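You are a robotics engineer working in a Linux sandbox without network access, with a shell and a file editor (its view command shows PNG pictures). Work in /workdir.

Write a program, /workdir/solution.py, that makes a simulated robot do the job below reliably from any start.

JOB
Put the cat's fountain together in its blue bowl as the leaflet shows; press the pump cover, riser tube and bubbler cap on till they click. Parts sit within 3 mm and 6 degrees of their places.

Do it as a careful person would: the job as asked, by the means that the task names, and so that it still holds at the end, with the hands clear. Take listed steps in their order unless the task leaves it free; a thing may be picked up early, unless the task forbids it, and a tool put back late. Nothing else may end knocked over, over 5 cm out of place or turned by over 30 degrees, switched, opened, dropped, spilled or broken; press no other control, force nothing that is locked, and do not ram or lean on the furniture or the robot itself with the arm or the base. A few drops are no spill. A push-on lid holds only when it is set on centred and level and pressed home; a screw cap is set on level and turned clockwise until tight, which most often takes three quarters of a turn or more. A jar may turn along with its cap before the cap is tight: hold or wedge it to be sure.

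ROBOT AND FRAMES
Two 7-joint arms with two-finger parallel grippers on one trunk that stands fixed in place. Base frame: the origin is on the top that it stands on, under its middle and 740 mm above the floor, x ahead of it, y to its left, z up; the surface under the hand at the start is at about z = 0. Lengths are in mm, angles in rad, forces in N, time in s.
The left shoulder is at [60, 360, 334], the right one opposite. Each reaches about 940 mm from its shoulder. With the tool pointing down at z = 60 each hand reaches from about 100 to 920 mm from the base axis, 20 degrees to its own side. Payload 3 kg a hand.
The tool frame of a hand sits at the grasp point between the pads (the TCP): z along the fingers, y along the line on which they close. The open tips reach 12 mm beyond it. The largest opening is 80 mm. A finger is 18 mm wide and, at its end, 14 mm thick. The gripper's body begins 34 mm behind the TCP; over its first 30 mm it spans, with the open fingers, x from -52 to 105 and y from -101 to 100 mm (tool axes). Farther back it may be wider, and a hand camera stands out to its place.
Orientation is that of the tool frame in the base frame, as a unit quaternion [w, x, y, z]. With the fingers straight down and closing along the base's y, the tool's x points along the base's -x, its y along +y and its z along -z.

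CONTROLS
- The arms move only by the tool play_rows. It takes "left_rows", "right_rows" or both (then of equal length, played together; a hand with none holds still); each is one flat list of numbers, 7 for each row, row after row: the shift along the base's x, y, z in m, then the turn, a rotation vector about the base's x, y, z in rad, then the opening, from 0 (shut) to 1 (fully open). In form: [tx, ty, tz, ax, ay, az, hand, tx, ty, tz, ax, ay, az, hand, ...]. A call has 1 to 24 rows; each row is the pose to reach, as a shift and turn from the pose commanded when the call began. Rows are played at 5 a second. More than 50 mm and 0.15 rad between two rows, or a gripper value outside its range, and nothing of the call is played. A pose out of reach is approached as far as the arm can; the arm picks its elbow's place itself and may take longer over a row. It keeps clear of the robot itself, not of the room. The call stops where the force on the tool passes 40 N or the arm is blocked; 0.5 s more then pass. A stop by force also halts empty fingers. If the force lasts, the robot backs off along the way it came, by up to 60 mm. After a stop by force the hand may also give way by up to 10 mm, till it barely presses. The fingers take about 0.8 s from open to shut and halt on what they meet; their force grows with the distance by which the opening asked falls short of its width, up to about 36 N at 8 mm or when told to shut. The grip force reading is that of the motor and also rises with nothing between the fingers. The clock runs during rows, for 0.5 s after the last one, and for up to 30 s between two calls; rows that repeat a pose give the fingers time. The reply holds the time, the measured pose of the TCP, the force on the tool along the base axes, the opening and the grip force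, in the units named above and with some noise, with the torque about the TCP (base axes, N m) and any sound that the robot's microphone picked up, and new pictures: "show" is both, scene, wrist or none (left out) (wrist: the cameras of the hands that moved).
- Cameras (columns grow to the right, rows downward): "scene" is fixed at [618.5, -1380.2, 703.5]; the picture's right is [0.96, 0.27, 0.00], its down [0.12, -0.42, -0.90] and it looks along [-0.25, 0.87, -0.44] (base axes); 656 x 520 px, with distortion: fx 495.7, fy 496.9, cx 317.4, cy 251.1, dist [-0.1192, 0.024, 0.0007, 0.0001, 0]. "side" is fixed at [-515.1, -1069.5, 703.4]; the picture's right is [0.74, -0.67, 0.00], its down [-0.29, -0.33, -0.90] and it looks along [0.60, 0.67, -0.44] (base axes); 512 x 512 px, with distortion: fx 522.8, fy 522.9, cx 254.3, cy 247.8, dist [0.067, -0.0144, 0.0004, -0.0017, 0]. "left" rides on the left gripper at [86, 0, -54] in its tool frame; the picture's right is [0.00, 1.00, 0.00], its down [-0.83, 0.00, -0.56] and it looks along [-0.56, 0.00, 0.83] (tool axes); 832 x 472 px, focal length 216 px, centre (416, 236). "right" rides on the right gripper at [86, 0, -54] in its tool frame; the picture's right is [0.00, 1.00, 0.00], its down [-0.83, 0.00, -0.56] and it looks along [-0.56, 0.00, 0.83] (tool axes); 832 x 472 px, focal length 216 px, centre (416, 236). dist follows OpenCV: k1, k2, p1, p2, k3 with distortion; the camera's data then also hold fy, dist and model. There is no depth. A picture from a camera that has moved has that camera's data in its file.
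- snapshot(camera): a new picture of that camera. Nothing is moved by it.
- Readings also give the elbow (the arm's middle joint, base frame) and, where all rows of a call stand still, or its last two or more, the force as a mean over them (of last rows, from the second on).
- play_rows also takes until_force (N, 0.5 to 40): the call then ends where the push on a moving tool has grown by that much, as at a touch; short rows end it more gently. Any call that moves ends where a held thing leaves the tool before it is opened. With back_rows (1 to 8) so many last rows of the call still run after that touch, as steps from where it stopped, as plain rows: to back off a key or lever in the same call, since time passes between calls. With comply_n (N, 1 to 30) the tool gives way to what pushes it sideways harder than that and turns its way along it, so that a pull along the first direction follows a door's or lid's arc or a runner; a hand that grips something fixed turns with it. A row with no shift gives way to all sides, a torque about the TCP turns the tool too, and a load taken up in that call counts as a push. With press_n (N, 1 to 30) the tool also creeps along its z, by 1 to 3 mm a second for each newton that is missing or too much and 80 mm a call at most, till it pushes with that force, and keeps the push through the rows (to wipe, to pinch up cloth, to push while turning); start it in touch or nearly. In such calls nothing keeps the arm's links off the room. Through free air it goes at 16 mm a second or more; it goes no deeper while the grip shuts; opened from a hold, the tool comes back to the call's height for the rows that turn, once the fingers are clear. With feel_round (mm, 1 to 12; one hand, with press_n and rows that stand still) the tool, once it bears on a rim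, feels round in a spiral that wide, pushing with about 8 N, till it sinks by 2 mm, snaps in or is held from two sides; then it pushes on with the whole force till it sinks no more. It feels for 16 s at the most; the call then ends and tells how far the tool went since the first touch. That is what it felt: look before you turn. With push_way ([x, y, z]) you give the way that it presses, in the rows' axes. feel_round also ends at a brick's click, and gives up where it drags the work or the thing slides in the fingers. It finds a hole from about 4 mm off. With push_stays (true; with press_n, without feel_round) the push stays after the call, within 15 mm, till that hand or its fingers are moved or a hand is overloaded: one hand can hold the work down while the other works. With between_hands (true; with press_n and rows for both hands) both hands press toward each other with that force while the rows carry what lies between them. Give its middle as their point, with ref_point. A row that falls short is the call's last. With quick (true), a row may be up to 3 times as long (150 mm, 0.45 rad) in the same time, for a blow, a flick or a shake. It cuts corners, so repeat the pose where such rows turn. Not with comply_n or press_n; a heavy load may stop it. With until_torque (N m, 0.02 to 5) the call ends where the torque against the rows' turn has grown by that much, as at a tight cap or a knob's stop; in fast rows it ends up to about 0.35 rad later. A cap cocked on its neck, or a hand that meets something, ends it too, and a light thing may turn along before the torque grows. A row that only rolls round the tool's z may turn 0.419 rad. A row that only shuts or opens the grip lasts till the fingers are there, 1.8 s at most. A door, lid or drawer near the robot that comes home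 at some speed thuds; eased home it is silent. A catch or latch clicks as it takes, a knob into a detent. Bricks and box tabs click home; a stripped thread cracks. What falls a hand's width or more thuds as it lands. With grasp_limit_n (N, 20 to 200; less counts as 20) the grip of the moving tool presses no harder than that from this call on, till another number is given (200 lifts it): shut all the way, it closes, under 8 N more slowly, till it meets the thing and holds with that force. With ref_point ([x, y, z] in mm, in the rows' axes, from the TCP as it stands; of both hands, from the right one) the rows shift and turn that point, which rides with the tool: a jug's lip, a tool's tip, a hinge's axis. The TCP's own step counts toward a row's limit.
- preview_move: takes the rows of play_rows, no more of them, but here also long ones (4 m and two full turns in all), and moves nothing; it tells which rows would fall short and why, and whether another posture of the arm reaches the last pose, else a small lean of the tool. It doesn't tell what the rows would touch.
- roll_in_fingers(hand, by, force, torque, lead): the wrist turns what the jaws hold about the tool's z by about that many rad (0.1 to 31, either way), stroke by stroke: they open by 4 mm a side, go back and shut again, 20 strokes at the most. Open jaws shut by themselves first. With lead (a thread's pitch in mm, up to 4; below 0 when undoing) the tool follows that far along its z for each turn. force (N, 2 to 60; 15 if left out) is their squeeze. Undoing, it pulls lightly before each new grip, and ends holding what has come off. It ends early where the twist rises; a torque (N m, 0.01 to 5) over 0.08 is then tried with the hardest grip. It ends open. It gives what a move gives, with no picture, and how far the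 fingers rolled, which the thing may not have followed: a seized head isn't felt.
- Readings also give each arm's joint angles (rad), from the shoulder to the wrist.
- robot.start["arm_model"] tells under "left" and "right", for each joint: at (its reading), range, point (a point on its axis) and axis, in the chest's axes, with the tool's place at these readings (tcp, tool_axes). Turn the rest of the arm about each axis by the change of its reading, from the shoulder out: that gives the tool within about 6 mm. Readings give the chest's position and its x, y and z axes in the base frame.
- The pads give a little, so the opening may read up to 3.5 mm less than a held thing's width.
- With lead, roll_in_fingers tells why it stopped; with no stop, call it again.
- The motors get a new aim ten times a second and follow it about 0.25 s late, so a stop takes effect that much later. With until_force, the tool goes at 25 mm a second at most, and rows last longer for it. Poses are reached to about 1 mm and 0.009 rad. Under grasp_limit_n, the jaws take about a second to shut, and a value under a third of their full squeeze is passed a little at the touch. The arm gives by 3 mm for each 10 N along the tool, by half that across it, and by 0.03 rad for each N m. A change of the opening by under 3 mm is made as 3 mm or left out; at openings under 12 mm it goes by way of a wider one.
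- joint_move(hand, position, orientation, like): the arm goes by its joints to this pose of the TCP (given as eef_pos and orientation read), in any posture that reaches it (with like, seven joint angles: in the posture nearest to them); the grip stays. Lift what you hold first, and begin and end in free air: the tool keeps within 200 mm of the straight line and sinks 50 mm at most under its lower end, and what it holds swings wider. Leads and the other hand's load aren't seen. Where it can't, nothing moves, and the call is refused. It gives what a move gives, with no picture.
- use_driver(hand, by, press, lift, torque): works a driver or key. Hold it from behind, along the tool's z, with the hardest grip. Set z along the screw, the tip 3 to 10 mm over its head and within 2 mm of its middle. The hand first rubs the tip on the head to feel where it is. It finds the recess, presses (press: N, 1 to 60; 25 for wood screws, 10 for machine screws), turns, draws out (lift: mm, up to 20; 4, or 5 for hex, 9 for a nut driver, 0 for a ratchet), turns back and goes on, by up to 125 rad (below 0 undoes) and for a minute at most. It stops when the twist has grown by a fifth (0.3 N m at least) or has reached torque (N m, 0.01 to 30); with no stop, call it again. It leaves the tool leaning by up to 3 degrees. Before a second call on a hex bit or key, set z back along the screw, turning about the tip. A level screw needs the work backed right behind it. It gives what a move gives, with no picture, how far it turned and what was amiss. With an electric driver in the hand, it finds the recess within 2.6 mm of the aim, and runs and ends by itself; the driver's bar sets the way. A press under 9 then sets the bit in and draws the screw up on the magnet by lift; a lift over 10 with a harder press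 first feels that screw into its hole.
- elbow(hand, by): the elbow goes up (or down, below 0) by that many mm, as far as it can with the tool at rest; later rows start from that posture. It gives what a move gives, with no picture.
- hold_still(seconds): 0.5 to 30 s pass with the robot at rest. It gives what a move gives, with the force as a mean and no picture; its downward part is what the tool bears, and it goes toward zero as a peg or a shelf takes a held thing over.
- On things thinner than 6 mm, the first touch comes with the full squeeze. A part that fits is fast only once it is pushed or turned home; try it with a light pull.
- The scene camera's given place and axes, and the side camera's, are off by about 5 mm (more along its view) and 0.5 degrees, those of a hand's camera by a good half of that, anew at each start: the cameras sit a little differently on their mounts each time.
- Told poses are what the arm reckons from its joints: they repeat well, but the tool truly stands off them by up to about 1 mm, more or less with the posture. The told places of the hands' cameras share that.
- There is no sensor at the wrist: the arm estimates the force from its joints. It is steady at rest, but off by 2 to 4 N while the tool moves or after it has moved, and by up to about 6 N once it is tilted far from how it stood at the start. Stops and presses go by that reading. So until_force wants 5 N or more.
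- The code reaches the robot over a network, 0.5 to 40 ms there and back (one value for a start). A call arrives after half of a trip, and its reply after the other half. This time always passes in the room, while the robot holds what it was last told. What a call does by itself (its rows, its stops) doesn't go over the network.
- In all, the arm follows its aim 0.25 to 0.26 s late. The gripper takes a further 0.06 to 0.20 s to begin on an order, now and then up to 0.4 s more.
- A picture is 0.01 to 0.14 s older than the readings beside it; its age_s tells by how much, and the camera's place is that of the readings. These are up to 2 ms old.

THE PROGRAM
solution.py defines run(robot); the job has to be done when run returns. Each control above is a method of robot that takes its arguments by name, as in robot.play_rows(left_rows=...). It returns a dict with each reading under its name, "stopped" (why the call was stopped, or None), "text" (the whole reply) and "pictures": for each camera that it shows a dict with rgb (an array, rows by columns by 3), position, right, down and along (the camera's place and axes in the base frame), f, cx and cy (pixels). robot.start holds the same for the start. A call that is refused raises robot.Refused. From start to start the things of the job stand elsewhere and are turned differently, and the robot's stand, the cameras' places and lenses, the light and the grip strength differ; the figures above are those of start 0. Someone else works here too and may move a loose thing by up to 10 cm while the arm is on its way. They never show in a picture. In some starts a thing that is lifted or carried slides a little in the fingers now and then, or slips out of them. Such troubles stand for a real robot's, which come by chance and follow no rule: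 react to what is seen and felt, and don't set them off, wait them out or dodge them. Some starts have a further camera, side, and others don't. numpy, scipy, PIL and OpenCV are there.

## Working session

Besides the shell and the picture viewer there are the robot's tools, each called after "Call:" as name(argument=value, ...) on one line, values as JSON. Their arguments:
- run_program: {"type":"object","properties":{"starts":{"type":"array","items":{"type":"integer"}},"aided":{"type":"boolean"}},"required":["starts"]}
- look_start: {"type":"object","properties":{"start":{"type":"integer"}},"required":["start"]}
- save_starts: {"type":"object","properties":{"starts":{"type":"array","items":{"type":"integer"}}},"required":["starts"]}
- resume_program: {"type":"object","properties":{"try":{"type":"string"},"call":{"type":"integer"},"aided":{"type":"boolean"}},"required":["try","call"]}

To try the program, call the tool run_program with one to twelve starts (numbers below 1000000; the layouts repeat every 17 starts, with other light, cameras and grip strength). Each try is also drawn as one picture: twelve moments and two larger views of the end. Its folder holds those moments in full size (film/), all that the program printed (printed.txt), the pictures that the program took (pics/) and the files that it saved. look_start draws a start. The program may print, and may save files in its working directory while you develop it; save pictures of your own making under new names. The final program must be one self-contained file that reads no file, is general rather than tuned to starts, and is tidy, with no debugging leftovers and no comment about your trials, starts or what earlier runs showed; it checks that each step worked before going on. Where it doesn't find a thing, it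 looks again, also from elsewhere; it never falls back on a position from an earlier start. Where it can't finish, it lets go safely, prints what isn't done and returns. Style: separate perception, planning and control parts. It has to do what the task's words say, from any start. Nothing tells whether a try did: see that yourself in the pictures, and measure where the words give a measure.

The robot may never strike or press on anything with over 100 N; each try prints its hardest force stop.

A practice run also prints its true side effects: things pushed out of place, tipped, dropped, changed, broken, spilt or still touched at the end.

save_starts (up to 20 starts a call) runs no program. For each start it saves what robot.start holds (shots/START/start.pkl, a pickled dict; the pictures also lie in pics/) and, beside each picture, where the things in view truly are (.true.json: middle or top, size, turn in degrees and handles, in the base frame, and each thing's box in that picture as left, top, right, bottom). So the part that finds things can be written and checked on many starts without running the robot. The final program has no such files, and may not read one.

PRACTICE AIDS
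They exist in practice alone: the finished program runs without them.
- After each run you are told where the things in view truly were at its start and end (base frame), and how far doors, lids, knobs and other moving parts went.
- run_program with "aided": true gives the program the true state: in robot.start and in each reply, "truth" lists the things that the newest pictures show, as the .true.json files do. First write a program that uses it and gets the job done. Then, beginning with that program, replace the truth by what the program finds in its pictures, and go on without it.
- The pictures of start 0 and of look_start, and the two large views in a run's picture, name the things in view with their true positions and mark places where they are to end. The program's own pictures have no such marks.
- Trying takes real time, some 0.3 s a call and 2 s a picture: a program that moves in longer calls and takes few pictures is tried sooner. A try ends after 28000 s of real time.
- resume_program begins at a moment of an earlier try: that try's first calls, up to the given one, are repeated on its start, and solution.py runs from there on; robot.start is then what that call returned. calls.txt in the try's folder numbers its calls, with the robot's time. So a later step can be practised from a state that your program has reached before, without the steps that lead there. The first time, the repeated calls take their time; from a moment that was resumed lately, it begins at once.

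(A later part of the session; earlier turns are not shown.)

```bash
cd /workdir && ls && wc -l src/*.py
```

```text
build.py
dev
kin.py
kin2.py
old
pics
runs
shots
solution.py
src
start0
tools_truth.py
   117 src/a_head.py
   307 src/b_shape.py
   136 src/c1_view.py
   237 src/c2_fit.py
   142 src/c3_survey.py
   313 src/d1_plan.py
   286 src/d2_handling.py
   118 src/e_control.py
   413 src/f_job.py
  2069 total
```

```bash
cd /workdir && cat src/a_head.py src/e_control.py
```

```text
"""Assemble the cat fountain in its bowl, in the order of the leaflet.

The right arm does the work and sees with its hand camera.  The file has five parts:
the catalogue of parts, perception, planning, control, and the job that ties them together.
Lengths are in mm, angles in rad and forces in N, in the base frame unless said otherwise.
"""
import re
from collections import Counter
from dataclasses import dataclass, field, replace
from functools import cached_property
from itertools import islice, product

import cv2
import numpy as np
from scipy.ndimage import gaussian_filter, maximum_filter, minimum_filter
from scipy.optimize import least_squares
from scipy.sparse.csgraph import dijkstra
from scipy.spatial.transform import Rotation

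UP = np.array([0.0, 0.0, 1.0])


class Trouble(Exception):
    """A step did not go as it should."""


def turn_about(axis, angle):
    """Rotation matrices about x, y or z (axis 0, 1, 2) for an angle or an array of angles."""
    angle = np.asarray(angle, float)
    i, j = (axis + 1) % 3, (axis + 2) % 3
    matrix = np.zeros(angle.shape + (3, 3))
    matrix[..., axis, axis] = 1.0
    matrix[..., i, i] = matrix[..., j, j] = np.cos(angle)
    matrix[..., j, i] = np.sin(angle)
    matrix[..., i, j] = -np.sin(angle)
    return matrix


def unit(vectors):
    return vectors / np.maximum(np.linalg.norm(vectors, axis=-1, keepdims=True), 1e-9)


def apart(points, place):
    """Level distance."""
    return np.linalg.norm((points - place)[..., :2], axis=-1)


def circle(radius, height, count=8):
    return turn_about(2, np.linspace(0, 2 * np.pi, count, endpoint=False)) @ (radius, 0, height)


def box_edges(low, high, spacing):
    """Points along the edges of a box."""
    ticks = [np.linspace(a, b, int((b - a) / spacing) + 2) for a, b in zip(low, high)]
    points = np.stack(np.meshgrid(*ticks), -1).reshape(-1, 3)
    on_face = np.isclose(points, low) | np.isclose(points, high)
    return points[on_face.sum(1) >= 2]


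@dataclass(frozen=True, eq=False)
class Pose:
    """A frame: its origin, and its axes as the columns of a matrix."""
    at: np.ndarray
    axes: np.ndarray = field(default_factory=lambda: np.eye(3))

    def to_outer(self, points):
        return np.asarray(points, float) @ self.axes.T + self.at

    def to_inner(self, points):
        return (np.asarray(points, float) - self.at) @ self.axes

    def carrying(self, inner):
        """The outer pose of a frame that is given in this one."""
        return Pose(self.to_outer(inner.at), self.axes @ inner.axes)

    def inverse(self):
        return Pose(-self.at @ self.axes, self.axes.T)

    def shifted(self, shift):
        return Pose(self.at + shift, self.axes)

    def moved(self, shift, turn):
        """Shifted, and turned about its own origin by a rotation vector, in outer axes."""
        return Pose(self.at + shift, Rotation.from_rotvec(turn).as_matrix() @ self.axes)

    def step_to(self, other):
        """The shift and the rotation vector that lead to another pose."""
        return other.at - self.at, Rotation.from_matrix(other.axes @ self.axes.T).as_rotvec()

    def line_to(self, other, spacing):
        """Poses along the straight way to another pose, without this one."""
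        shift, turn = self.step_to(other)
        count = int(max(np.linalg.norm(shift) / spacing, np.linalg.norm(turn) / 0.12)) + 1
        return [self.moved(shift * k / count, turn * k / count) for k in range(1, count + 1)]


def tool_axes(heading, lean=0.0, roll=0.0):
    """Axes of a tool that points down, with its camera looking along the heading.

    A positive lean swings the fingers towards the heading and lowers the camera;
    the roll then raises one end of the gripper's body.
    """
    return turn_about(2, heading) @ turn_about(1, np.pi - lean) @ turn_about(0, roll)


def heading_of(axes):
    """The heading of a tool, as tool_axes takes it."""
    return np.arctan2(-axes[0, 1], axes[1, 1])


def yaw_of(pose):
    """The heading of an upright frame."""
    return np.arctan2(pose.axes[1, 0], pose.axes[0, 0])


def upright(at, heading=0.0):
    return Pose(np.array(at, float), turn_about(2, heading))


# ======================================================================================
# Control
# ======================================================================================

class Blocked(Exception):
    """The robot will not go to a posture."""

    def __init__(self, joints):
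        super().__init__()
        self.joints = joints


def clicked(reply):
    return bool(re.search(r"heard:.*(snap|click)", reply["text"]))


class Arm:
    """Moves one arm and keeps its latest readings."""
    MOST_ROWS = 24

    def __init__(self, robot, side, readings):
        self.robot, self.side, self.readings = robot, side, readings
        self.kinematics = Kinematics(robot.start["arm_model"][side], robot.start["chest position"])
        self.opening = self.width

    def _reading(self, name):
        return np.array(self.readings[f"{self.side}_{name}"], float)

    @property
    def joints(self):
        return self._reading("joint angles")

    @property
    def width(self):
        return float(self._reading("grip_width"))

    @property
    def grips(self):
        """Whether the fingers press on something between them."""
        return self.width > 2 and self._reading("gripper_force") > 0.35

    @property
    def balls(self):
        return arm_balls(self.kinematics, self.joints)

    @property
    def pose(self):
        turn = Rotation.from_quat(np.roll(self._reading("orientation"), -1))
        return Pose(self._reading("eef_pos"), turn.as_matrix())

    def _rows(self, poses):
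        here, grip = self.pose, float(np.clip(self.opening / FULL_OPENING, 0, 1))
        rows = [np.r_[shift / 1000, turn, grip] for shift, turn in map(here.step_to, poses)]
        return {f"{self.side}_rows": np.concatenate(rows).tolist()}

    def _note(self, reply):
        self.readings.update(reply)
        return reply

    def _false_alarm(self, reply):
        """Whether a move was stopped for a lost load that is still in the fingers, as a soft one may be."""
        return "held thing left" in (reply["stopped"] or "") and self.grips

    def play(self, poses, **options):
        """Lead the tool through poses, one row each."""
        return self._note(self.robot.play_rows(**self._rows(poses), **options))

    def follow(self, corners, spacing=15.0, **options):
        """Lead the tool straight from one pose to the next, until something stops it."""
        poses = [pose for a, b in zip([self.pose, *corners], corners) for pose in a.line_to(b, spacing)]
        while True:
            rows, poses = poses[:self.MOST_ROWS], poses[self.MOST_ROWS:]
            reply = self.play(rows, **options)
            if self._false_alarm(reply):
                poses = rows[np.argmin([np.linalg.norm(row.at - self.pose.at) for row in rows]):][1:] + poses
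            elif reply["stopped"]:
                return reply
            if not poses:
                return reply

    def press_till_click(self):
        """Push down ever harder; whether a click was heard."""
        return any(clicked(self.play([self.pose] * 8, press_n=force, push_way=[0, 0, -1])) for force in (17, 23, 30))

    def move_joints(self, joints):
        """Go straight in joint space, in pieces short enough to keep the way known and to be accepted."""
        start = self.joints
        goals = list(np.linspace(joints, start, int(np.abs(joints - start)[:6].max() / 1.0) + 1, endpoint=False))
        while goals:
            pose = self.kinematics.tool(goals[-1])
            turn = np.roll(Rotation.from_matrix(pose.axes).as_quat(), 1)
            try:
                reply = self._note(self.robot.joint_move(
                    hand=self.side, position=pose.at.tolist(), orientation=turn.tolist(), like=goals[-1].tolist()))
            except self.robot.Refused as refusal:
                if np.abs(goals[-1] - start).max() < 0.15:
                    raise Blocked(goals[-1]) from refusal
                goals.append((goals[-1] + start) / 2)
                continue
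            if self._false_alarm(reply):
                continue
            if reply["stopped"]:
                raise Trouble(f"the {self.side} arm was stopped on its way: {reply['stopped']}")
            start = goals.pop()

    def set_opening(self, opening, **options):
        self.opening = opening
        return self.play([self.pose], **options)

    def grasp(self, opening):
        """Close the fingers; where a soft thing lets them overshoot, they stay there."""
        self.set_opening(opening, grasp_limit_n=40)
        self.opening = min(opening, self.width)

    def snapshot(self):
        return self.robot.snapshot(camera=self.side)["pictures"][self.side]
```

```bash
cd /workdir && cat src/f_job.py
```

```text
# ======================================================================================
# The job
# ======================================================================================

class Job:
    """Ties perception, planning and control together."""
    ATTEMPTS = 7
    PARKING = Pose(np.array([400.0, 300.0, 250.0]), tool_axes(0.0))
    FOLDED = np.array([0, 0, 0, 2.8, 2.7, -0.3, 0])
    LOOKOUTS = [(100, -300), (260, -360), (260, -60), (260, 240), (100, 280)]
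    MORE_LOOKOUTS = [(20, 400), (380, 120), (200, 60), (380, -200), (170, -170), (20, -420)]
    NUDGES = [(0, 0), (0, 0), (1.3, 0), (-1.3, 0), (0, 1.3), (0, -1.3), (2.6, 0), (-2.6, 0)]

    def __init__(self, robot):
        readings = dict(robot.start)
        self.idle_arm, self.arm = Arm(robot, "left", readings), Arm(robot, "right", readings)
        self.planner, self.table = Planner(self.arm.kinematics), Table()
        self.handling = Handling(self.planner, self.table, self.idle_arm.balls)
        self.mount = Pose(np.zeros(3))
        self.survey = self.held = self.grip = self.origin = self.bowl_home = None
        self.at_bowl, self.first_views, self.clutter = self.FOLDED, [], self.table.unexplained

    @property
    def to_do(self):
        return STEPS[max(len(self.table.fitted) - 1, 0):]

    def run(self):
        try:
            self.persist(self.prepare, lambda: None)
            while self.to_do:
                self.persist(self.install, self.recover)
        except Trouble:
            print("Not done:", ", ".join(part.name for part in self.to_do))
        else:
            print("The fountain is assembled.")
        self.withdraw()

    def persist(self, step, remedy):
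        for attempt in range(self.ATTEMPTS):
            try:
                if attempt:
                    remedy()
                return step()
            except Trouble as trouble:
                print(f"{(self.to_do or [BOWL])[0].name}: {trouble}")
        raise Trouble

    # ---- getting about ----

    def travel(self, joints, around, arm=None, level=False):
        arm = arm or self.arm
        planner = self.planner if arm is self.arm else Planner(arm.kinematics)
        if joints is None:
            raise Trouble("no posture of the arm suits")
        for attempt in range(10):
            way = planner.route(arm.joints, joints, around, level and attempt < 5)
            try:
                for posture in way or ():
                    arm.move_joints(posture)
            except Blocked as blocked:
                planner.refused.append(blocked.joints)
                if np.abs(blocked.joints - joints).max() < 0.15:
                    break
                continue
            if way:
                return
        raise Trouble("the arm finds no way")

    def rise(self, height):
        self.arm.follow([self.arm.pose.shifted(max(height - self.arm.pose.at[2], 10) * UP)], until_force=15)

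    def carry(self, station):
        around = replace(self.handling.around(self.held.kind.width, held=self.held), travel_gap=NARROW_GAP)
        level = abs(self.arm.pose.axes[2] @ station.frame.carrying(self.grip).axes[2]) > 0.95
        self.travel(station.joints, around, level=level)
        self.check_grip()

    def park_idle_arm(self):
        around = replace(self.handling.aloft(), other_arm=self.arm.balls)
        choice = Planner(self.idle_arm.kinematics).posture_for([self.PARKING], around, self.idle_arm.joints)
        self.travel(choice and choice[1], around, self.idle_arm)
        self.handling.other_arm = self.idle_arm.balls

    def withdraw(self):
        try:
            self.free_hand()
            self.travel(self.lookout(self.LOOKOUTS[1]), self.handling.aloft())
        except Trouble as trouble:
            print("Could not withdraw:", trouble)

    # ---- looking ----

    def look(self):
        return View(self.arm.snapshot(), self.arm.pose, self.arm.width, self.mount)

    def look_from(self, joints):
        if self.arm.pose.at[2] < 75:
            self.rise(90)
        self.travel(joints, self.handling.aloft())
        return self.look()

    def lookout(self, place):
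        """A posture that has the camera straight above a place, which is given from the arm's foot."""
        headings = np.arctan2(place[1], place[0]) / 2 + np.radians([0, 20, -20, 40, -40])
        target = np.r_[self.arm.kinematics.shoulder[:2] + place, 0]
        return self.handling.posture(self.handling.aimed_at(target, 280, headings, [-34]), self.arm.joints)

    def look_round(self, lookouts, earlier=()):
        postures = (self.lookout(place) for place in lookouts)
        views = [*earlier, *(self.look_from(joints) for joints in postures if joints is not None)]
        self.survey = Survey(views, self.arm.kinematics.shoulder)
        self.table.leaflet_x = self.survey.leaflet_x

    def examine(self, guess):
        """Look, from two sides if possible, how a part rests near a guess; None if it is not there."""
        views = []
        while len(views) < 2 and (joints := self.handling.viewpoint(guess, self.arm.joints, views)) is not None:
            views.append(self.look_from(joints))
        seen = likeliest_rest(views, guess, self.table.things()) if views else None
        return seen.stood_at(0.0) if seen and seen.tilt < 0.12 and abs(seen.pose.at[2]) < 3 else seen

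    def search(self, part):
        """Look closely wherever a part may have fallen."""
        known = self.table.things()
        places = [thing.pose.at for thing in self.survey.find([part], known)]
        places += self.survey.traces(part, known, self.first_views, self.clutter)[:4]
        if part is self.to_do[0]:
            places.insert(2, self.table.seat_of(part).at)
        for place in places:
            seen = self.examine(Thing(part, upright(place)))
            if seen and not any(seen.overlaps(other) for other in self.table.loose if not other.kind.wide):
                self.table.loose.insert(0, seen)
                return

    def take_stock(self, unsure=None):
        """Find the loose things; where some are missing, look closely, and from elsewhere too."""
        wanted = [STAND, *self.to_do]
        for lookouts in ((), self.MORE_LOOKOUTS):
            self.look_round(lookouts, self.survey.views)
            self.table.loose = self.survey.inventory(wanted, self.table.loose, self.table.fitted, unsure)
            for part in lacking(self.to_do, self.table.loose):
                self.search(part)
            if not lacking(wanted, self.table.loose):
                break
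        self.table.unexplained = self.survey.unexplained(self.table.things())

    def prepare(self):
        """Make room, find the bowl, calibrate the camera on it, and find the parts."""
        self.park_idle_arm()
        self.look_round(self.LOOKOUTS)
        if not (bowl := self.survey.find_bowl()):
            self.look_round(self.MORE_LOOKOUTS, self.survey.views)
            bowl = self.survey.find_bowl()
        if not bowl:
            raise Trouble("the bowl is not to be seen")
        place, views = bowl.pose.at, []
        inward = self.arm.kinematics.shoulder - place
        for turn, back in ((0, 0), (1.4, 0), (-1.4, 0), (0, 60)):
            pose = upright(place, np.arctan2(inward[1], inward[0]) + turn).carrying(
                Pose(np.array([-back, 0, 96]), tool_axes(0.0)))
            views.append(self.look_from(self.handling.posture([pose], self.arm.joints if views else self.FOLDED)))
        mount, bowl = calibrate(views, bowl)
        if bowl.support < SEEN:
            raise Trouble("the bowl is not where it was seen")
        self.mount, self.table.fitted, self.at_bowl = mount, [bowl], self.arm.joints
        for view in self.survey.views:
            view.mount_at(mount)
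        self.take_stock()
        self.first_views, self.clutter = self.survey.views, self.table.unexplained

    def confirm(self, thing, view):
        """Measure a loose thing from nearby."""
        seen = track(view, thing, self.table.things(thing), (7, 7, 0), STANDING, any_turn=True)
        if not borne_out(seen):
            self.table.loose.remove(thing)
            raise Trouble("it is not where it was seen")
        self.table.update(thing, seen)
        return seen

    def watch_bowl(self, view, hiding, span=6):
        """Measure the bowl, if enough of it shows; gives the height at which the table seems to be."""
        bowl = self.table.find(BOWL)
        others = self.table.things(bowl) + hiding
        if not measurable(view, bowl, others):
            return 0 * UP
        seen = track(view, bowl, others, (span, span, 0), LEVEL)
        if seen.support < GLIMPSED:
            raise Trouble("the bowl is not where it was seen")
        self.table.move_bowl(seen.pose.at)
        return seen.pose.at[2] * UP

    def watch_held(self, view):
        """Measure how the held part sits in the fingers; gives it in the base frame."""
        part = self.held.kind
        shape = Squashed(part.shape, view.opening + 1.2) if part.soft else part.shape
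        guess = Thing(replace(part, shape=shape), view.tool.carrying(self.held.pose))
        seen = track(view, guess, self.table.things(), (9, 9, 13))
        pose = seen.pose if seen.support > SEEN else guess.pose
        self.held = Thing(part, view.tool.inverse().carrying(pose))
        return Thing(part, pose)

    def aim(self):
        """Look at the held part, the bowl and the part's guide; gives the seat."""
        self.check_grip()
        part, view = self.held.kind, self.look()
        hiding = [self.watch_held(view)]
        lift = self.watch_bowl(view, hiding)
        guide = self.table.find(part.guide)
        others = self.table.things(guide) + hiding
        if part.guide not in (BOWL, HOLDER) and measurable(view, guide, others):
            seen = sight([view], guide.shifted(lift), (0, 0, 0), STANDING, others)
            if seen.support > 0.5:
                self.table.update(guide, seen.shifted((guide.pose.at - seen.pose.at) * UP))
        return self.table.seat_of(part).shifted(lift)

    # ---- handling ----

    def holds(self):
        return self.held and self.arm.grips and -9 < self.arm.width - self.held.kind.width < 7

    def check_grip(self):
        if not self.holds():
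            raise Trouble("it slipped out of the fingers")

    def foot(self):
        return self.arm.pose.to_outer(self.held.pose.at)

    def tool_for(self, axes, foot, top=UP):
        """The pose of the tool, near the given axes, that has the part's foot at a place and its top up, or as given."""
        axes = Rotation.align_vectors(top, axes @ self.held.pose.axes[:, 2])[0].as_matrix() @ axes
        return Pose(foot - axes @ self.held.pose.at, axes)

    def approach(self, station, opening):
        self.arm.set_opening(opening)
        self.travel(station.joints, self.handling.around(opening))

    def come_down(self, corners):
        """Lead the open fingers from the first pose to the last, or back again if they are stopped."""
        self.arm.follow(corners[1:], 8.0, until_force=10)
        if np.linalg.norm(self.arm.pose.at - corners[-1].at) > 2.5:
            self.arm.follow(corners[-2::-1])
            raise Trouble("something is in the fingers' way")

    def take(self, thing, station, grip):
        """Come down on a part, grip it and lift it."""
        part, tool = thing.kind, station.frame.carrying(grip)
        corners = [tool.shifted(step) for step in station.way]
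        self.come_down([*corners, tool])
        self.arm.grasp(part.width - 6 if part.soft else 0)
        spin = upright((0, 0, 0), yaw_of(station.frame.inverse().carrying(thing.pose)) if part.shape.period else 0)
        self.held, self.grip, self.origin = Thing(part, grip.inverse().carrying(spin)), grip, station
        if not self.holds():
            self.let_go(part.opening, corners[::-1])
            raise Trouble("the fingers missed it")
        self.table.loose.remove(thing)
        self.arm.follow(corners[::-1], 10.0)
        self.check_grip()

    def let_go(self, opening, corners):
        """Open and draw back; gives the part as it was left."""
        left = replace(self.held, pose=self.arm.pose.carrying(self.held.pose))
        self.held = None
        self.arm.set_opening(opening)
        self.arm.follow(corners, 10.0)
        return left

    def set_down(self, station):
        """Put the held part down outside its seat."""
        part, frame = self.held.kind, station.frame
        self.carry(station)
        self.watch_held(self.look())
        tool = self.tool_for(frame.carrying(self.grip).axes, frame.at, frame.axes[:, 2])
        self.arm.follow([tool.shifted(10 * UP)], until_force=10)
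        self.arm.follow([tool.shifted(-0.8 * UP)], 2.0, until_force=6)
        self.check_grip()
        left = self.let_go(part.opening, [tool.shifted(station.way[0])])
        self.table.loose.insert(0, left if left.fallen else left.stood_at(Thing(part, frame).spot[2]))

    def view_of(self, thing, earlier=()):
        """A close picture of a thing, from wherever the camera has a free view of it."""
        return self.look_from(self.handling.viewpoint(thing, self.arm.joints, earlier))

    def slide_bowl(self, shift):
        """Hold the bowl by its rim and slide it along the table."""
        if not (station := self.handling.sliding(shift, self.arm.joints)):
            raise Trouble("there is no way to slide the bowl")
        self.approach(station, RIM_OPENING)
        self.watch_bowl(self.look(), [])
        place = self.table.find(BOWL).pose.at
        tool = upright(place, yaw_of(station.frame)).carrying(RIM_GRIP)
        self.come_down([tool.shifted(30 * UP), tool.shifted(18 * UP), tool])
        self.arm.grasp(0)
        if 1 < self.arm.width < 9:
            self.arm.follow([tool.shifted(shift)], 6.0, until_force=15)
            self.table.move_bowl(place + self.arm.pose.at - tool.at)
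        self.arm.set_opening(RIM_OPENING)
        self.arm.follow([self.arm.pose.shifted(30 * UP)])
        self.watch_bowl(self.look(), [], span=22)

    def return_bowl(self):
        """Slide the bowl back if it was slid aside, as soon as the way is free."""
        for _ in range(3):
            if self.bowl_home is None:
                return
            shift = self.bowl_home - self.table.find(BOWL).pose.at
            if np.linalg.norm(shift) < 15:
                self.bowl_home = None
            elif self.handling.sliding(shift, self.arm.joints):
                self.slide_bowl(shift)

    def stage(self, thing):
        """Bring a part nearer to standing in a handy place, or else slide the bowl out of the way for that."""
        if thing.fallen:
            self.table.loose.remove(thing)
            if not (thing := self.examine(thing)):
                raise Trouble("it is not where it was seen")
            self.table.loose.insert(0, thing)
        else:
            thing = self.confirm(thing, self.view_of(thing))
        if transfer := self.handling.staging(thing, self.arm.joints):
            self.approach(transfer.take, thing.kind.opening)
            self.take(thing, transfer.take, transfer.grip)
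            self.set_down(transfer.put)
        elif (shift := self.handling.making_room(thing, self.arm.joints)) is not None:
            if self.bowl_home is None:
                self.bowl_home = self.table.find(BOWL).pose.at
            self.slide_bowl(shift)
        else:
            raise Trouble("there is no way to grip it")

    def fetch(self, part):
        """Take a part as it must be held; gives the station at its seat."""
        for _ in range(9):
            thing = next((thing for thing in self.table.loose if thing.kind is part), None)
            if not thing:
                raise Trouble("it is not to be seen")
            if thing.fallen or not (transfer := self.handling.fitting(thing, self.at_bowl)):
                self.stage(thing)
                continue
            self.approach(transfer.take, part.opening)
            seen = self.confirm(thing, self.look())
            shift = (seen.pose.at - thing.pose.at) * (1, 1, 0)
            station = replace(transfer.take, frame=transfer.take.frame.shifted(shift))
            if self.handling.is_clear(seen, station.frame, transfer.grip):
                self.take(seen, station, transfer.grip)
                return transfer.put
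        raise Trouble("there is no room to grip it")

    def insert(self, station):
        """Lower the held part into its seat, with small changes of aim if it is blocked, and press it home."""
        part, axes = self.held.kind, station.frame.carrying(self.grip).axes
        seat = self.aim()
        entry = (part.entry - part.seat) * UP
        steps = [*station.way, entry + 8 * UP] if len(station.way) > 1 else [entry + 8 * UP]
        self.arm.follow([self.tool_for(axes, seat.at + step) for step in steps], 10.0, until_force=10)
        for nudge in self.NUDGES:
            seat = self.aim().shifted(station.frame.axes[:, :2] @ nudge)
            self.arm.follow([self.tool_for(axes, seat.at + entry + 3 * UP)])
            spacing = max(1.5, (entry[2] + 5) / 22)
            reply = self.arm.follow([self.tool_for(axes, seat.at - 1.5 * UP)], spacing, until_force=15)
            self.check_grip()
            if self.foot()[2] < seat.at[2] + 2.5 and (not part.clicks or clicked(reply) or self.arm.press_till_click()):
                return
            self.arm.follow([self.tool_for(axes, self.foot() * (1, 1, 0) + (part.entry + 8) * UP)], 6.0)
        raise Trouble("it does not go into its seat")

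    def check_seated(self, left):
        """Look, from two sides if need be, whether a part that was let go sits in its place."""
        part = left.kind
        for look in (self.look, lambda: self.view_of(left)):
            view = look()
            seen = track(view, left, self.table.things())
            off = seen.pose.at - self.watch_bowl(view, [seen]) - self.table.seat_of(part).at
            if borne_out(seen) and np.linalg.norm(off) < 2.7 and seen.tilt < np.radians(4.5):
                self.table.fitted.append(seen.stood_at(part.seat))
                return
        self.table.loose.insert(0, seen)
        raise Trouble("it does not sit in its place")

    def install(self):
        part = self.to_do[0]
        station = self.fetch(part)
        self.carry(station)
        self.at_bowl = self.arm.joints
        self.insert(station)
        self.check_seated(self.let_go(part.width + 8, [self.arm.pose.shifted(station.way[-1])]))
        self.return_bowl()

    # ---- after a mishap ----

    def free_hand(self):
        """Rise, and put back what the hand still holds."""
        self.rise(110)
        if self.holds():
            self.set_down(self.origin)
        self.held = None
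        self.arm.set_opening(FULL_OPENING)

    def recover(self):
        self.free_hand()
        self.look_round(self.LOOKOUTS)
        bowl, *contents = self.table.fitted
        seen = self.survey.check(bowl, contents)
        if seen.support < SEEN:
            seen = max(seen, self.survey.check(bowl, contents, 110.0), key=lambda fit: fit.support)
            self.table.move_bowl(seen.pose.at)
        self.take_stock(next((part for part in self.to_do[:1] if not part.wide), None))


def run(robot):
    Job(robot).run()
```

```bash
cd /workdir && cat src/b_shape.py
```

```text
# ======================================================================================
# The parts
# ======================================================================================

FULL_OPENING = 80.0
FINGER_TIP = 11.0
FINGER_HALF_WIDTH = 9.0
CAMERA_AT = np.array([86.0, 0.0, -54.0])
CAMERA_ALONG = np.array([-0.56, 0.0, 0.83])
FINGER_BOXES = [((-9, 0, -6), (9, 14, FINGER_TIP)), ((-9, 8, -14), (9, 20, -6)), ((-10, 11, -36), (10, 26, -14))]


class Shape:
    """A solid of revolution, given by the (radius, height) corners of its section."""
    CELL = 0.25
    period = 0.0

    def __init__(self, *corners):
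        self.body = self
        self.corners = np.array(corners, float)
        self.radius, self.height = self.corners.max(axis=0)
        cells = np.round(self.corners / self.CELL).astype(np.int32) + (0, 1)
        section = cv2.fillPoly(np.zeros(cells.max(axis=0)[::-1] + 2, np.uint8), [cells], 1)
        self.section = cv2.erode(section, np.ones((3, 3))) > 0

    def contains(self, points):
        rows, columns = self.section.shape
        out = np.hypot(points[..., 0], points[..., 1]) / self.CELL + 0.5
        up = points[..., 2] / self.CELL + 1.5
        return self.section[np.clip(up, 0, rows - 1).astype(int), np.minimum(out, columns - 1).astype(int)]

    def edges(self, eye, spacing):
        """Points on the creases and on the contour as seen from the eye, and their tangents."""
        points, tangents = [], []
        for (r, z), (next_r, next_z) in zip(self.corners, np.roll(self.corners, -1, axis=0)):
            if r == 0:
                continue
            angles = np.linspace(0, 2 * np.pi, int(np.clip(6.3 * r / spacing, 8, 120)), endpoint=False)
            points.append(turn_about(2, angles) @ (r, 0, z))
            tangents.append(turn_about(2, angles)[:, :, 1])
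            count = int(abs(next_z - z) / spacing)
            if count == 0:
                continue
            side = np.array([next_r - r, 0, next_z - z])
            cosine = (r + (eye[2] - z) * side[0] / side[2]) / max(np.hypot(*eye[:2]), 1e-6)
            if abs(cosine) < 1:
                line = (r, 0, z) + side * (np.arange(count)[:, None] + 0.5) / count
                for turn in turn_about(2, np.arctan2(eye[1], eye[0]) + np.arccos(cosine) * np.array([1, -1])):
                    points.append(line @ turn.T)
                    tangents.append(np.tile(turn @ unit(side), (count, 1)))
        return np.vstack(points), np.vstack(tangents)


class Block:
    """A box between two corners."""

    def __init__(self, low, high):
        self.low, self.high = np.array(low, float), np.array(high, float)

    def contains(self, points):
        return ((points > self.low + 0.2) & (points < self.high - 0.2)).all(-1)

    def edges(self, eye, spacing):
        points = box_edges(self.low, self.high, spacing)
        along = ~(np.isclose(points, self.low) | np.isclose(points, self.high))
        return points[along.any(1)], along[along.any(1)].astype(float)


class Holes:
    """Small round holes in a level face."""

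    def __init__(self, radius, centres):
        self.radius, self.centres = radius, np.array(centres, float)

    def contains(self, points):
        return np.zeros(points.shape[:-1], bool)

    def edges(self, eye, spacing):
        turns = turn_about(2, np.linspace(0, 2 * np.pi, int(np.clip(9 * self.radius / spacing, 4, 12)), endpoint=False))
        points = self.centres[:, None] + turns @ (self.radius, 0, 0)
        return points.reshape(-1, 3), np.tile(turns[:, :, 1], (len(self.centres), 1))


class Compound:
    """A round body with features that repeat about its axis."""

    def __init__(self, body, repeats, features):
        self.body, self.radius, self.height = body, body.radius, body.height
        self.period = 2 * np.pi / repeats
        self.members = [(body, upright((0, 0, 0)))] + [
            (shape, upright((0, 0, 0), self.period * k).carrying(pose))
            for shape, pose in features for k in range(repeats)]

    def contains(self, points):
        return np.any([shape.contains(pose.to_inner(points)) for shape, pose in self.members], axis=0)

    def edges(self, eye, spacing):
        found = [(pose, *shape.edges(pose.to_inner(eye), spacing)) for shape, pose in self.members]
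        return (np.vstack([pose.to_outer(points) for pose, points, _ in found]),
                np.vstack([tangents @ pose.axes.T for pose, _, tangents in found]))


class Squashed:
    """A round shape that is narrowed to a width along its y."""
    period = 0.0

    def __init__(self, shape, width):
        self.body, self.shape, self.radius, self.height = self, shape, shape.radius, shape.height
        self.scale = np.array([1, min(width / 2 / shape.radius, 1), 1])

    def contains(self, points):
        return self.shape.contains(points / self.scale)

    def edges(self, eye, spacing):
        points, tangents = self.shape.edges(eye / self.scale, spacing)
        return points * self.scale, unit(tangents * self.scale)


def ring(inner, outer, bottom, top):
    return Shape((inner, bottom), (outer, bottom), (outer, top), (inner, top))


# Colours, against the white of the gripper: the middle and the spread of
# log(red / green), log(blue / green) and log(brightness).
WOOD = (0.31, -0.28, -0.9), (0.11, 0.13, 0.9)
BLUE = (-0.38, 0.20, -0.9), (0.15, 0.10, 0.7)
BLACK = (0.02, -0.02, -1.7), (0.09, 0.09, 0.45)
GREY = (0.01, 0.00, -0.75), (0.07, 0.07, 0.45)
WHITE = (0.03, -0.05, -0.3), (0.07, 0.08, 0.45)
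STEEL = (0.03, -0.05, -0.5), (0.07, 0.08, 0.8)
GREEN = (-0.60, -0.08, -0.8), (0.25, 0.10, 0.6)
PINK = (0.47, 0.16, -0.5), (0.16, 0.09, 0.7)
YELLOW = (0.14, -1.00, -0.5), (0.10, 0.30, 0.5)


@dataclass(frozen=True, eq=False)
class Kind:
    """What a thing looks like; bulk lists the (radius, top) of the cylinders that cover it."""
    name: str
    colour: tuple
    shape: Shape
    bulk: tuple

    @property
    def wide(self):
        return self.shape.radius > 60

    @property
    def size(self):
        """How far it reaches from its middle, whichever way it lies."""
        return max(self.shape.radius, self.shape.height / 2)

    def centred(self, middle, heading, tilt):
        """Its pose with its middle at a point and its top tilted towards a heading."""
        axes = turn_about(2, heading) @ turn_about(1, tilt)
        return Pose(middle - self.shape.height / 2 * axes[:, 2], axes)

    def middle_height(self, tilt):
        """How high its middle is above its lowest point."""
        radii, heights = self.shape.body.corners.T
        return ((self.shape.height / 2 - heights) * np.cos(tilt) + radii * abs(np.sin(tilt))).max()

    def resting(self, spot, heading, tilt):
        """Its pose when it rests on a spot."""
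        return self.centred(spot + self.middle_height(tilt) * UP, heading, tilt)


@dataclass(frozen=True, eq=False)
class Part(Kind):
    """A part of the fountain: how it is held, and where it ends in the bowl."""
    width: float          # between the pads
    tips: float           # height of the fingers' lowest point over its foot
    entry: float          # height of its foot over the table where the fit begins
    seat: float           # height of its foot over the table when it is home
    guide: Kind           # the fitted thing that shows where it goes
    leans: tuple = (0,)   # of the tool, in degrees, in the order of choice
    rests: tuple = (0, 90, 180)  # the tilts at which it can come to rest, in degrees
    face: tuple = None    # the colour of its top, where that tells which way is up
    clicks: bool = False
    soft: bool = False

    @property
    def opening(self):
        return self.width + 12

    @property
    def rise(self):
        """How far above its grip the fingers are well clear of it."""
        return max(22.0, self.shape.height - self.tips + 12)

    @property
    def tipping_angle(self):
        radii, heights = self.shape.body.corners.T
        return np.arctan2(radii[heights == 0].max(), self.shape.height / 2)

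    def grip(self, lean):
        """The pose of the tool in the part's frame, for a lean in degrees."""
        lean = np.radians(lean)
        reach = FINGER_TIP * np.cos(lean) + FINGER_HALF_WIDTH * abs(np.sin(lean))
        return Pose((self.tips + reach) * UP, tool_axes(0.0, lean))

    def side_grip(self, lean, share, depth):
        """A grip from any side, for a lean in rad: some share up the part's wall, with its axis beyond the TCP."""
        radii, heights = self.shape.body.corners.T
        wall, axes = heights[np.abs(radii - self.width / 2) < 0.6], tool_axes(0.0, lean)
        return Pose((wall.min() + share * np.ptp(wall)) * UP - depth * axes[:, 2], axes)

    def slight_grip(self, lean, reach):
        """A high, leaning grip in which the fingers reach only so far past the part's axis."""
        lean = np.radians(lean)
        sine, cosine = abs(np.sin(lean)), np.cos(lean)
        back = FINGER_TIP * sine + FINGER_HALF_WIDTH * cosine - reach
        lowest = self.tips + 3 - max(2 * FINGER_HALF_WIDTH * cosine - reach, 0) * sine / cosine
        return Pose(np.array([-back * np.sign(lean), 0, lowest + FINGER_TIP * cosine + FINGER_HALF_WIDTH * sine]),
                    tool_axes(0.0, lean))


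@dataclass(frozen=True, eq=False)
class Thing:
    """A thing at a pose; support is the share of its edges that the pictures bore out."""
    kind: Kind
    pose: Pose
    support: float = 1.0

    @property
    def middle(self):
        return self.pose.to_outer(self.kind.shape.height / 2 * UP)

    @property
    def tilt(self):
        return np.arccos(np.clip(self.pose.axes[2, 2], -1, 1))

    @property
    def fallen(self):
        return self.tilt > 0.5

    @property
    def spot(self):
        """The place under its middle on which it rests."""
        return self.middle - self.kind.middle_height(self.tilt) * UP

    def shifted(self, shift):
        return replace(self, pose=self.pose.shifted(shift))

    def stood_at(self, height):
        """The same thing, exactly upright and with its foot at a height."""
        return replace(self, pose=upright((*self.pose.at[:2], height), yaw_of(self.pose)))

    def overlaps(self, other):
        return apart(self.middle, other.middle) < self.kind.shape.radius + other.kind.shape.radius - 6


BOWL = Kind("bowl", BLUE,
            Shape((0, 0), (86, 0), (92, 10), (92, 57.6), (90.4, 60), (88.4, 60), (86.8, 58.8), (86.8, 36.2),
                  (77.8, 36.2), (77.8, 6.2), (19.5, 6.2), (19.5, 12.2), (17.3, 12.2), (16.4, 11), (16.4, 6.2),
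                  (0, 6.2)),
            bulk=((92, 60),))
RIM_GRIP = Pose(np.array([0.0, 89.4, 57.0]), tool_axes(0.0))
RIM_OPENING = 18.0
STAND = Kind("impeller stand", WHITE, Shape((0, 0), (19, 0), (19, 4), (9, 4), (9, 11), (6.3, 11), (6.3, 4), (0, 4)),
             bulk=((19, 4), (9, 11)))
IN_STAND = upright((0, 0, 4))
WELL_AT = upright((55, 0, 0))
WELL_HOLES = Holes(2.7, [(0, 0, 3), *circle(12, 3, 6)])
RIB = Block((34, -1.2, 3), (85.5, 1.2, 6))
VANE = Block((2.6, -0.6, 18.2), (9.5, 0.6, 26.8))

MOTOR = Part("pump motor", BLACK,
             Shape((0, 0), (15, 0), (16, 1), (16, 18), (12.6, 18), (12.6, 21), (11.5, 22), (6.6, 22), (5.5, 20.8),
                   (5.5, 5.5), (0, 5.5)),
             bulk=((16, 22),), width=32, tips=11, entry=12, seat=6, guide=BOWL)
IMPELLER = Part("impeller", WHITE,
                Compound(Shape((0, 0), (5, 0), (5, 16.6), (9.3, 16.6), (9.3, 18.2), (2.7, 18.2), (2.7, 26.8),
                               (0, 26.8)), 6, [(VANE, upright((0, 0, 0)))]),
                bulk=((9.5, 27),), width=19, tips=18.5, entry=28, seat=11.5, guide=MOTOR,
                leans=(0, 10, 15), rests=(0, 75, 90, 180))
COVER = Part("pump cover", GREY,
             Shape((13, 0), (16, 0), (16, 18), (15, 19), (6, 19), (6, 28), (5, 29), (3.9, 29), (3.9, 17), (13, 17)),
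             bulk=((16, 19), (6, 29)), width=32, tips=5, entry=28, seat=24, guide=MOTOR,
             rests=(0, 90, 135, 180), clicks=True)
FOAM = Part("foam sleeve", BLACK, ring(20, 27.5, 0, 26),
            bulk=((27.5, 26),), width=55, tips=13, entry=12, seat=6, guide=BOWL,
            leans=(0, -10), rests=(0, 90), soft=True)
RISER = Part("riser tube", WHITE,
             Shape((6, 0), (9, 0), (9, 62), (6.3, 62.4), (6.3, 69), (5.3, 70), (3.7, 70), (3.7, 10)),
             bulk=((9, 70),), width=18, tips=33, entry=53, seat=43, guide=COVER, clicks=True)
HOLDER = Part("filter holder", WHITE,
              Compound(Shape((17.4, 0), (86.5, 0), (86.5, 3), (21.1, 3), (21.1, 22), (17.4, 22)), 2,
                       [(ring(20.6, 24, 3, 9.5), WELL_AT), (WELL_HOLES, WELL_AT),
                        (RIB, upright((0, 0, 0), np.pi / 3)), (RIB, upright((0, 0, 0), -np.pi / 3))]),
              bulk=((86.5, 10), (21, 22)), width=42, tips=11.5, entry=60, seat=36, guide=BOWL,
              leans=(-47, -52), rests=(0,))
CARTRIDGE = Part("charcoal cartridge", GREEN, Shape((0, 0), (19, 0), (20, 1), (20, 14.6), (17.3, 16), (0, 16)),
                 bulk=((20, 16),), width=40, tips=8.8, entry=46, seat=39, guide=HOLDER,
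                 leans=(15, 10, 20, 0), face=WHITE)
DISC = Part("drinking disc", STEEL,
            Shape((9.4, 0), (17, 0), (17, 3), (84, 3), (81, 6), (14, 6), (14, 22), (9.4, 22)),
            bulk=((84, 6), (14, 22)), width=28, tips=8, entry=105, seat=54, guide=RISER,
            leans=(-47, -52), rests=(0,))
CUP = Part("spout cup", PINK, Shape((9.4, 0), (14.4, 0), (27, 17.3), (27, 28), (12, 22.6), (12, 28), (9.4, 28)),
           bulk=((27, 28),), width=54, tips=12, entry=105, seat=76, guide=DISC,
           leans=(0, -10, 10), rests=(0, 54, 90, 180))
CAP = Part("bubbler cap", YELLOW, Shape((6.5, 0), (12, 0), (12, 12.3), (8, 16), (0, 16), (0, 10), (6.5, 10)),
           bulk=((12, 16),), width=24, tips=2.5, entry=113, seat=105, guide=CUP, clicks=True)
STEPS = [MOTOR, IMPELLER, COVER, FOAM, RISER, HOLDER, CARTRIDGE, CARTRIDGE, DISC, CUP, CAP]
```

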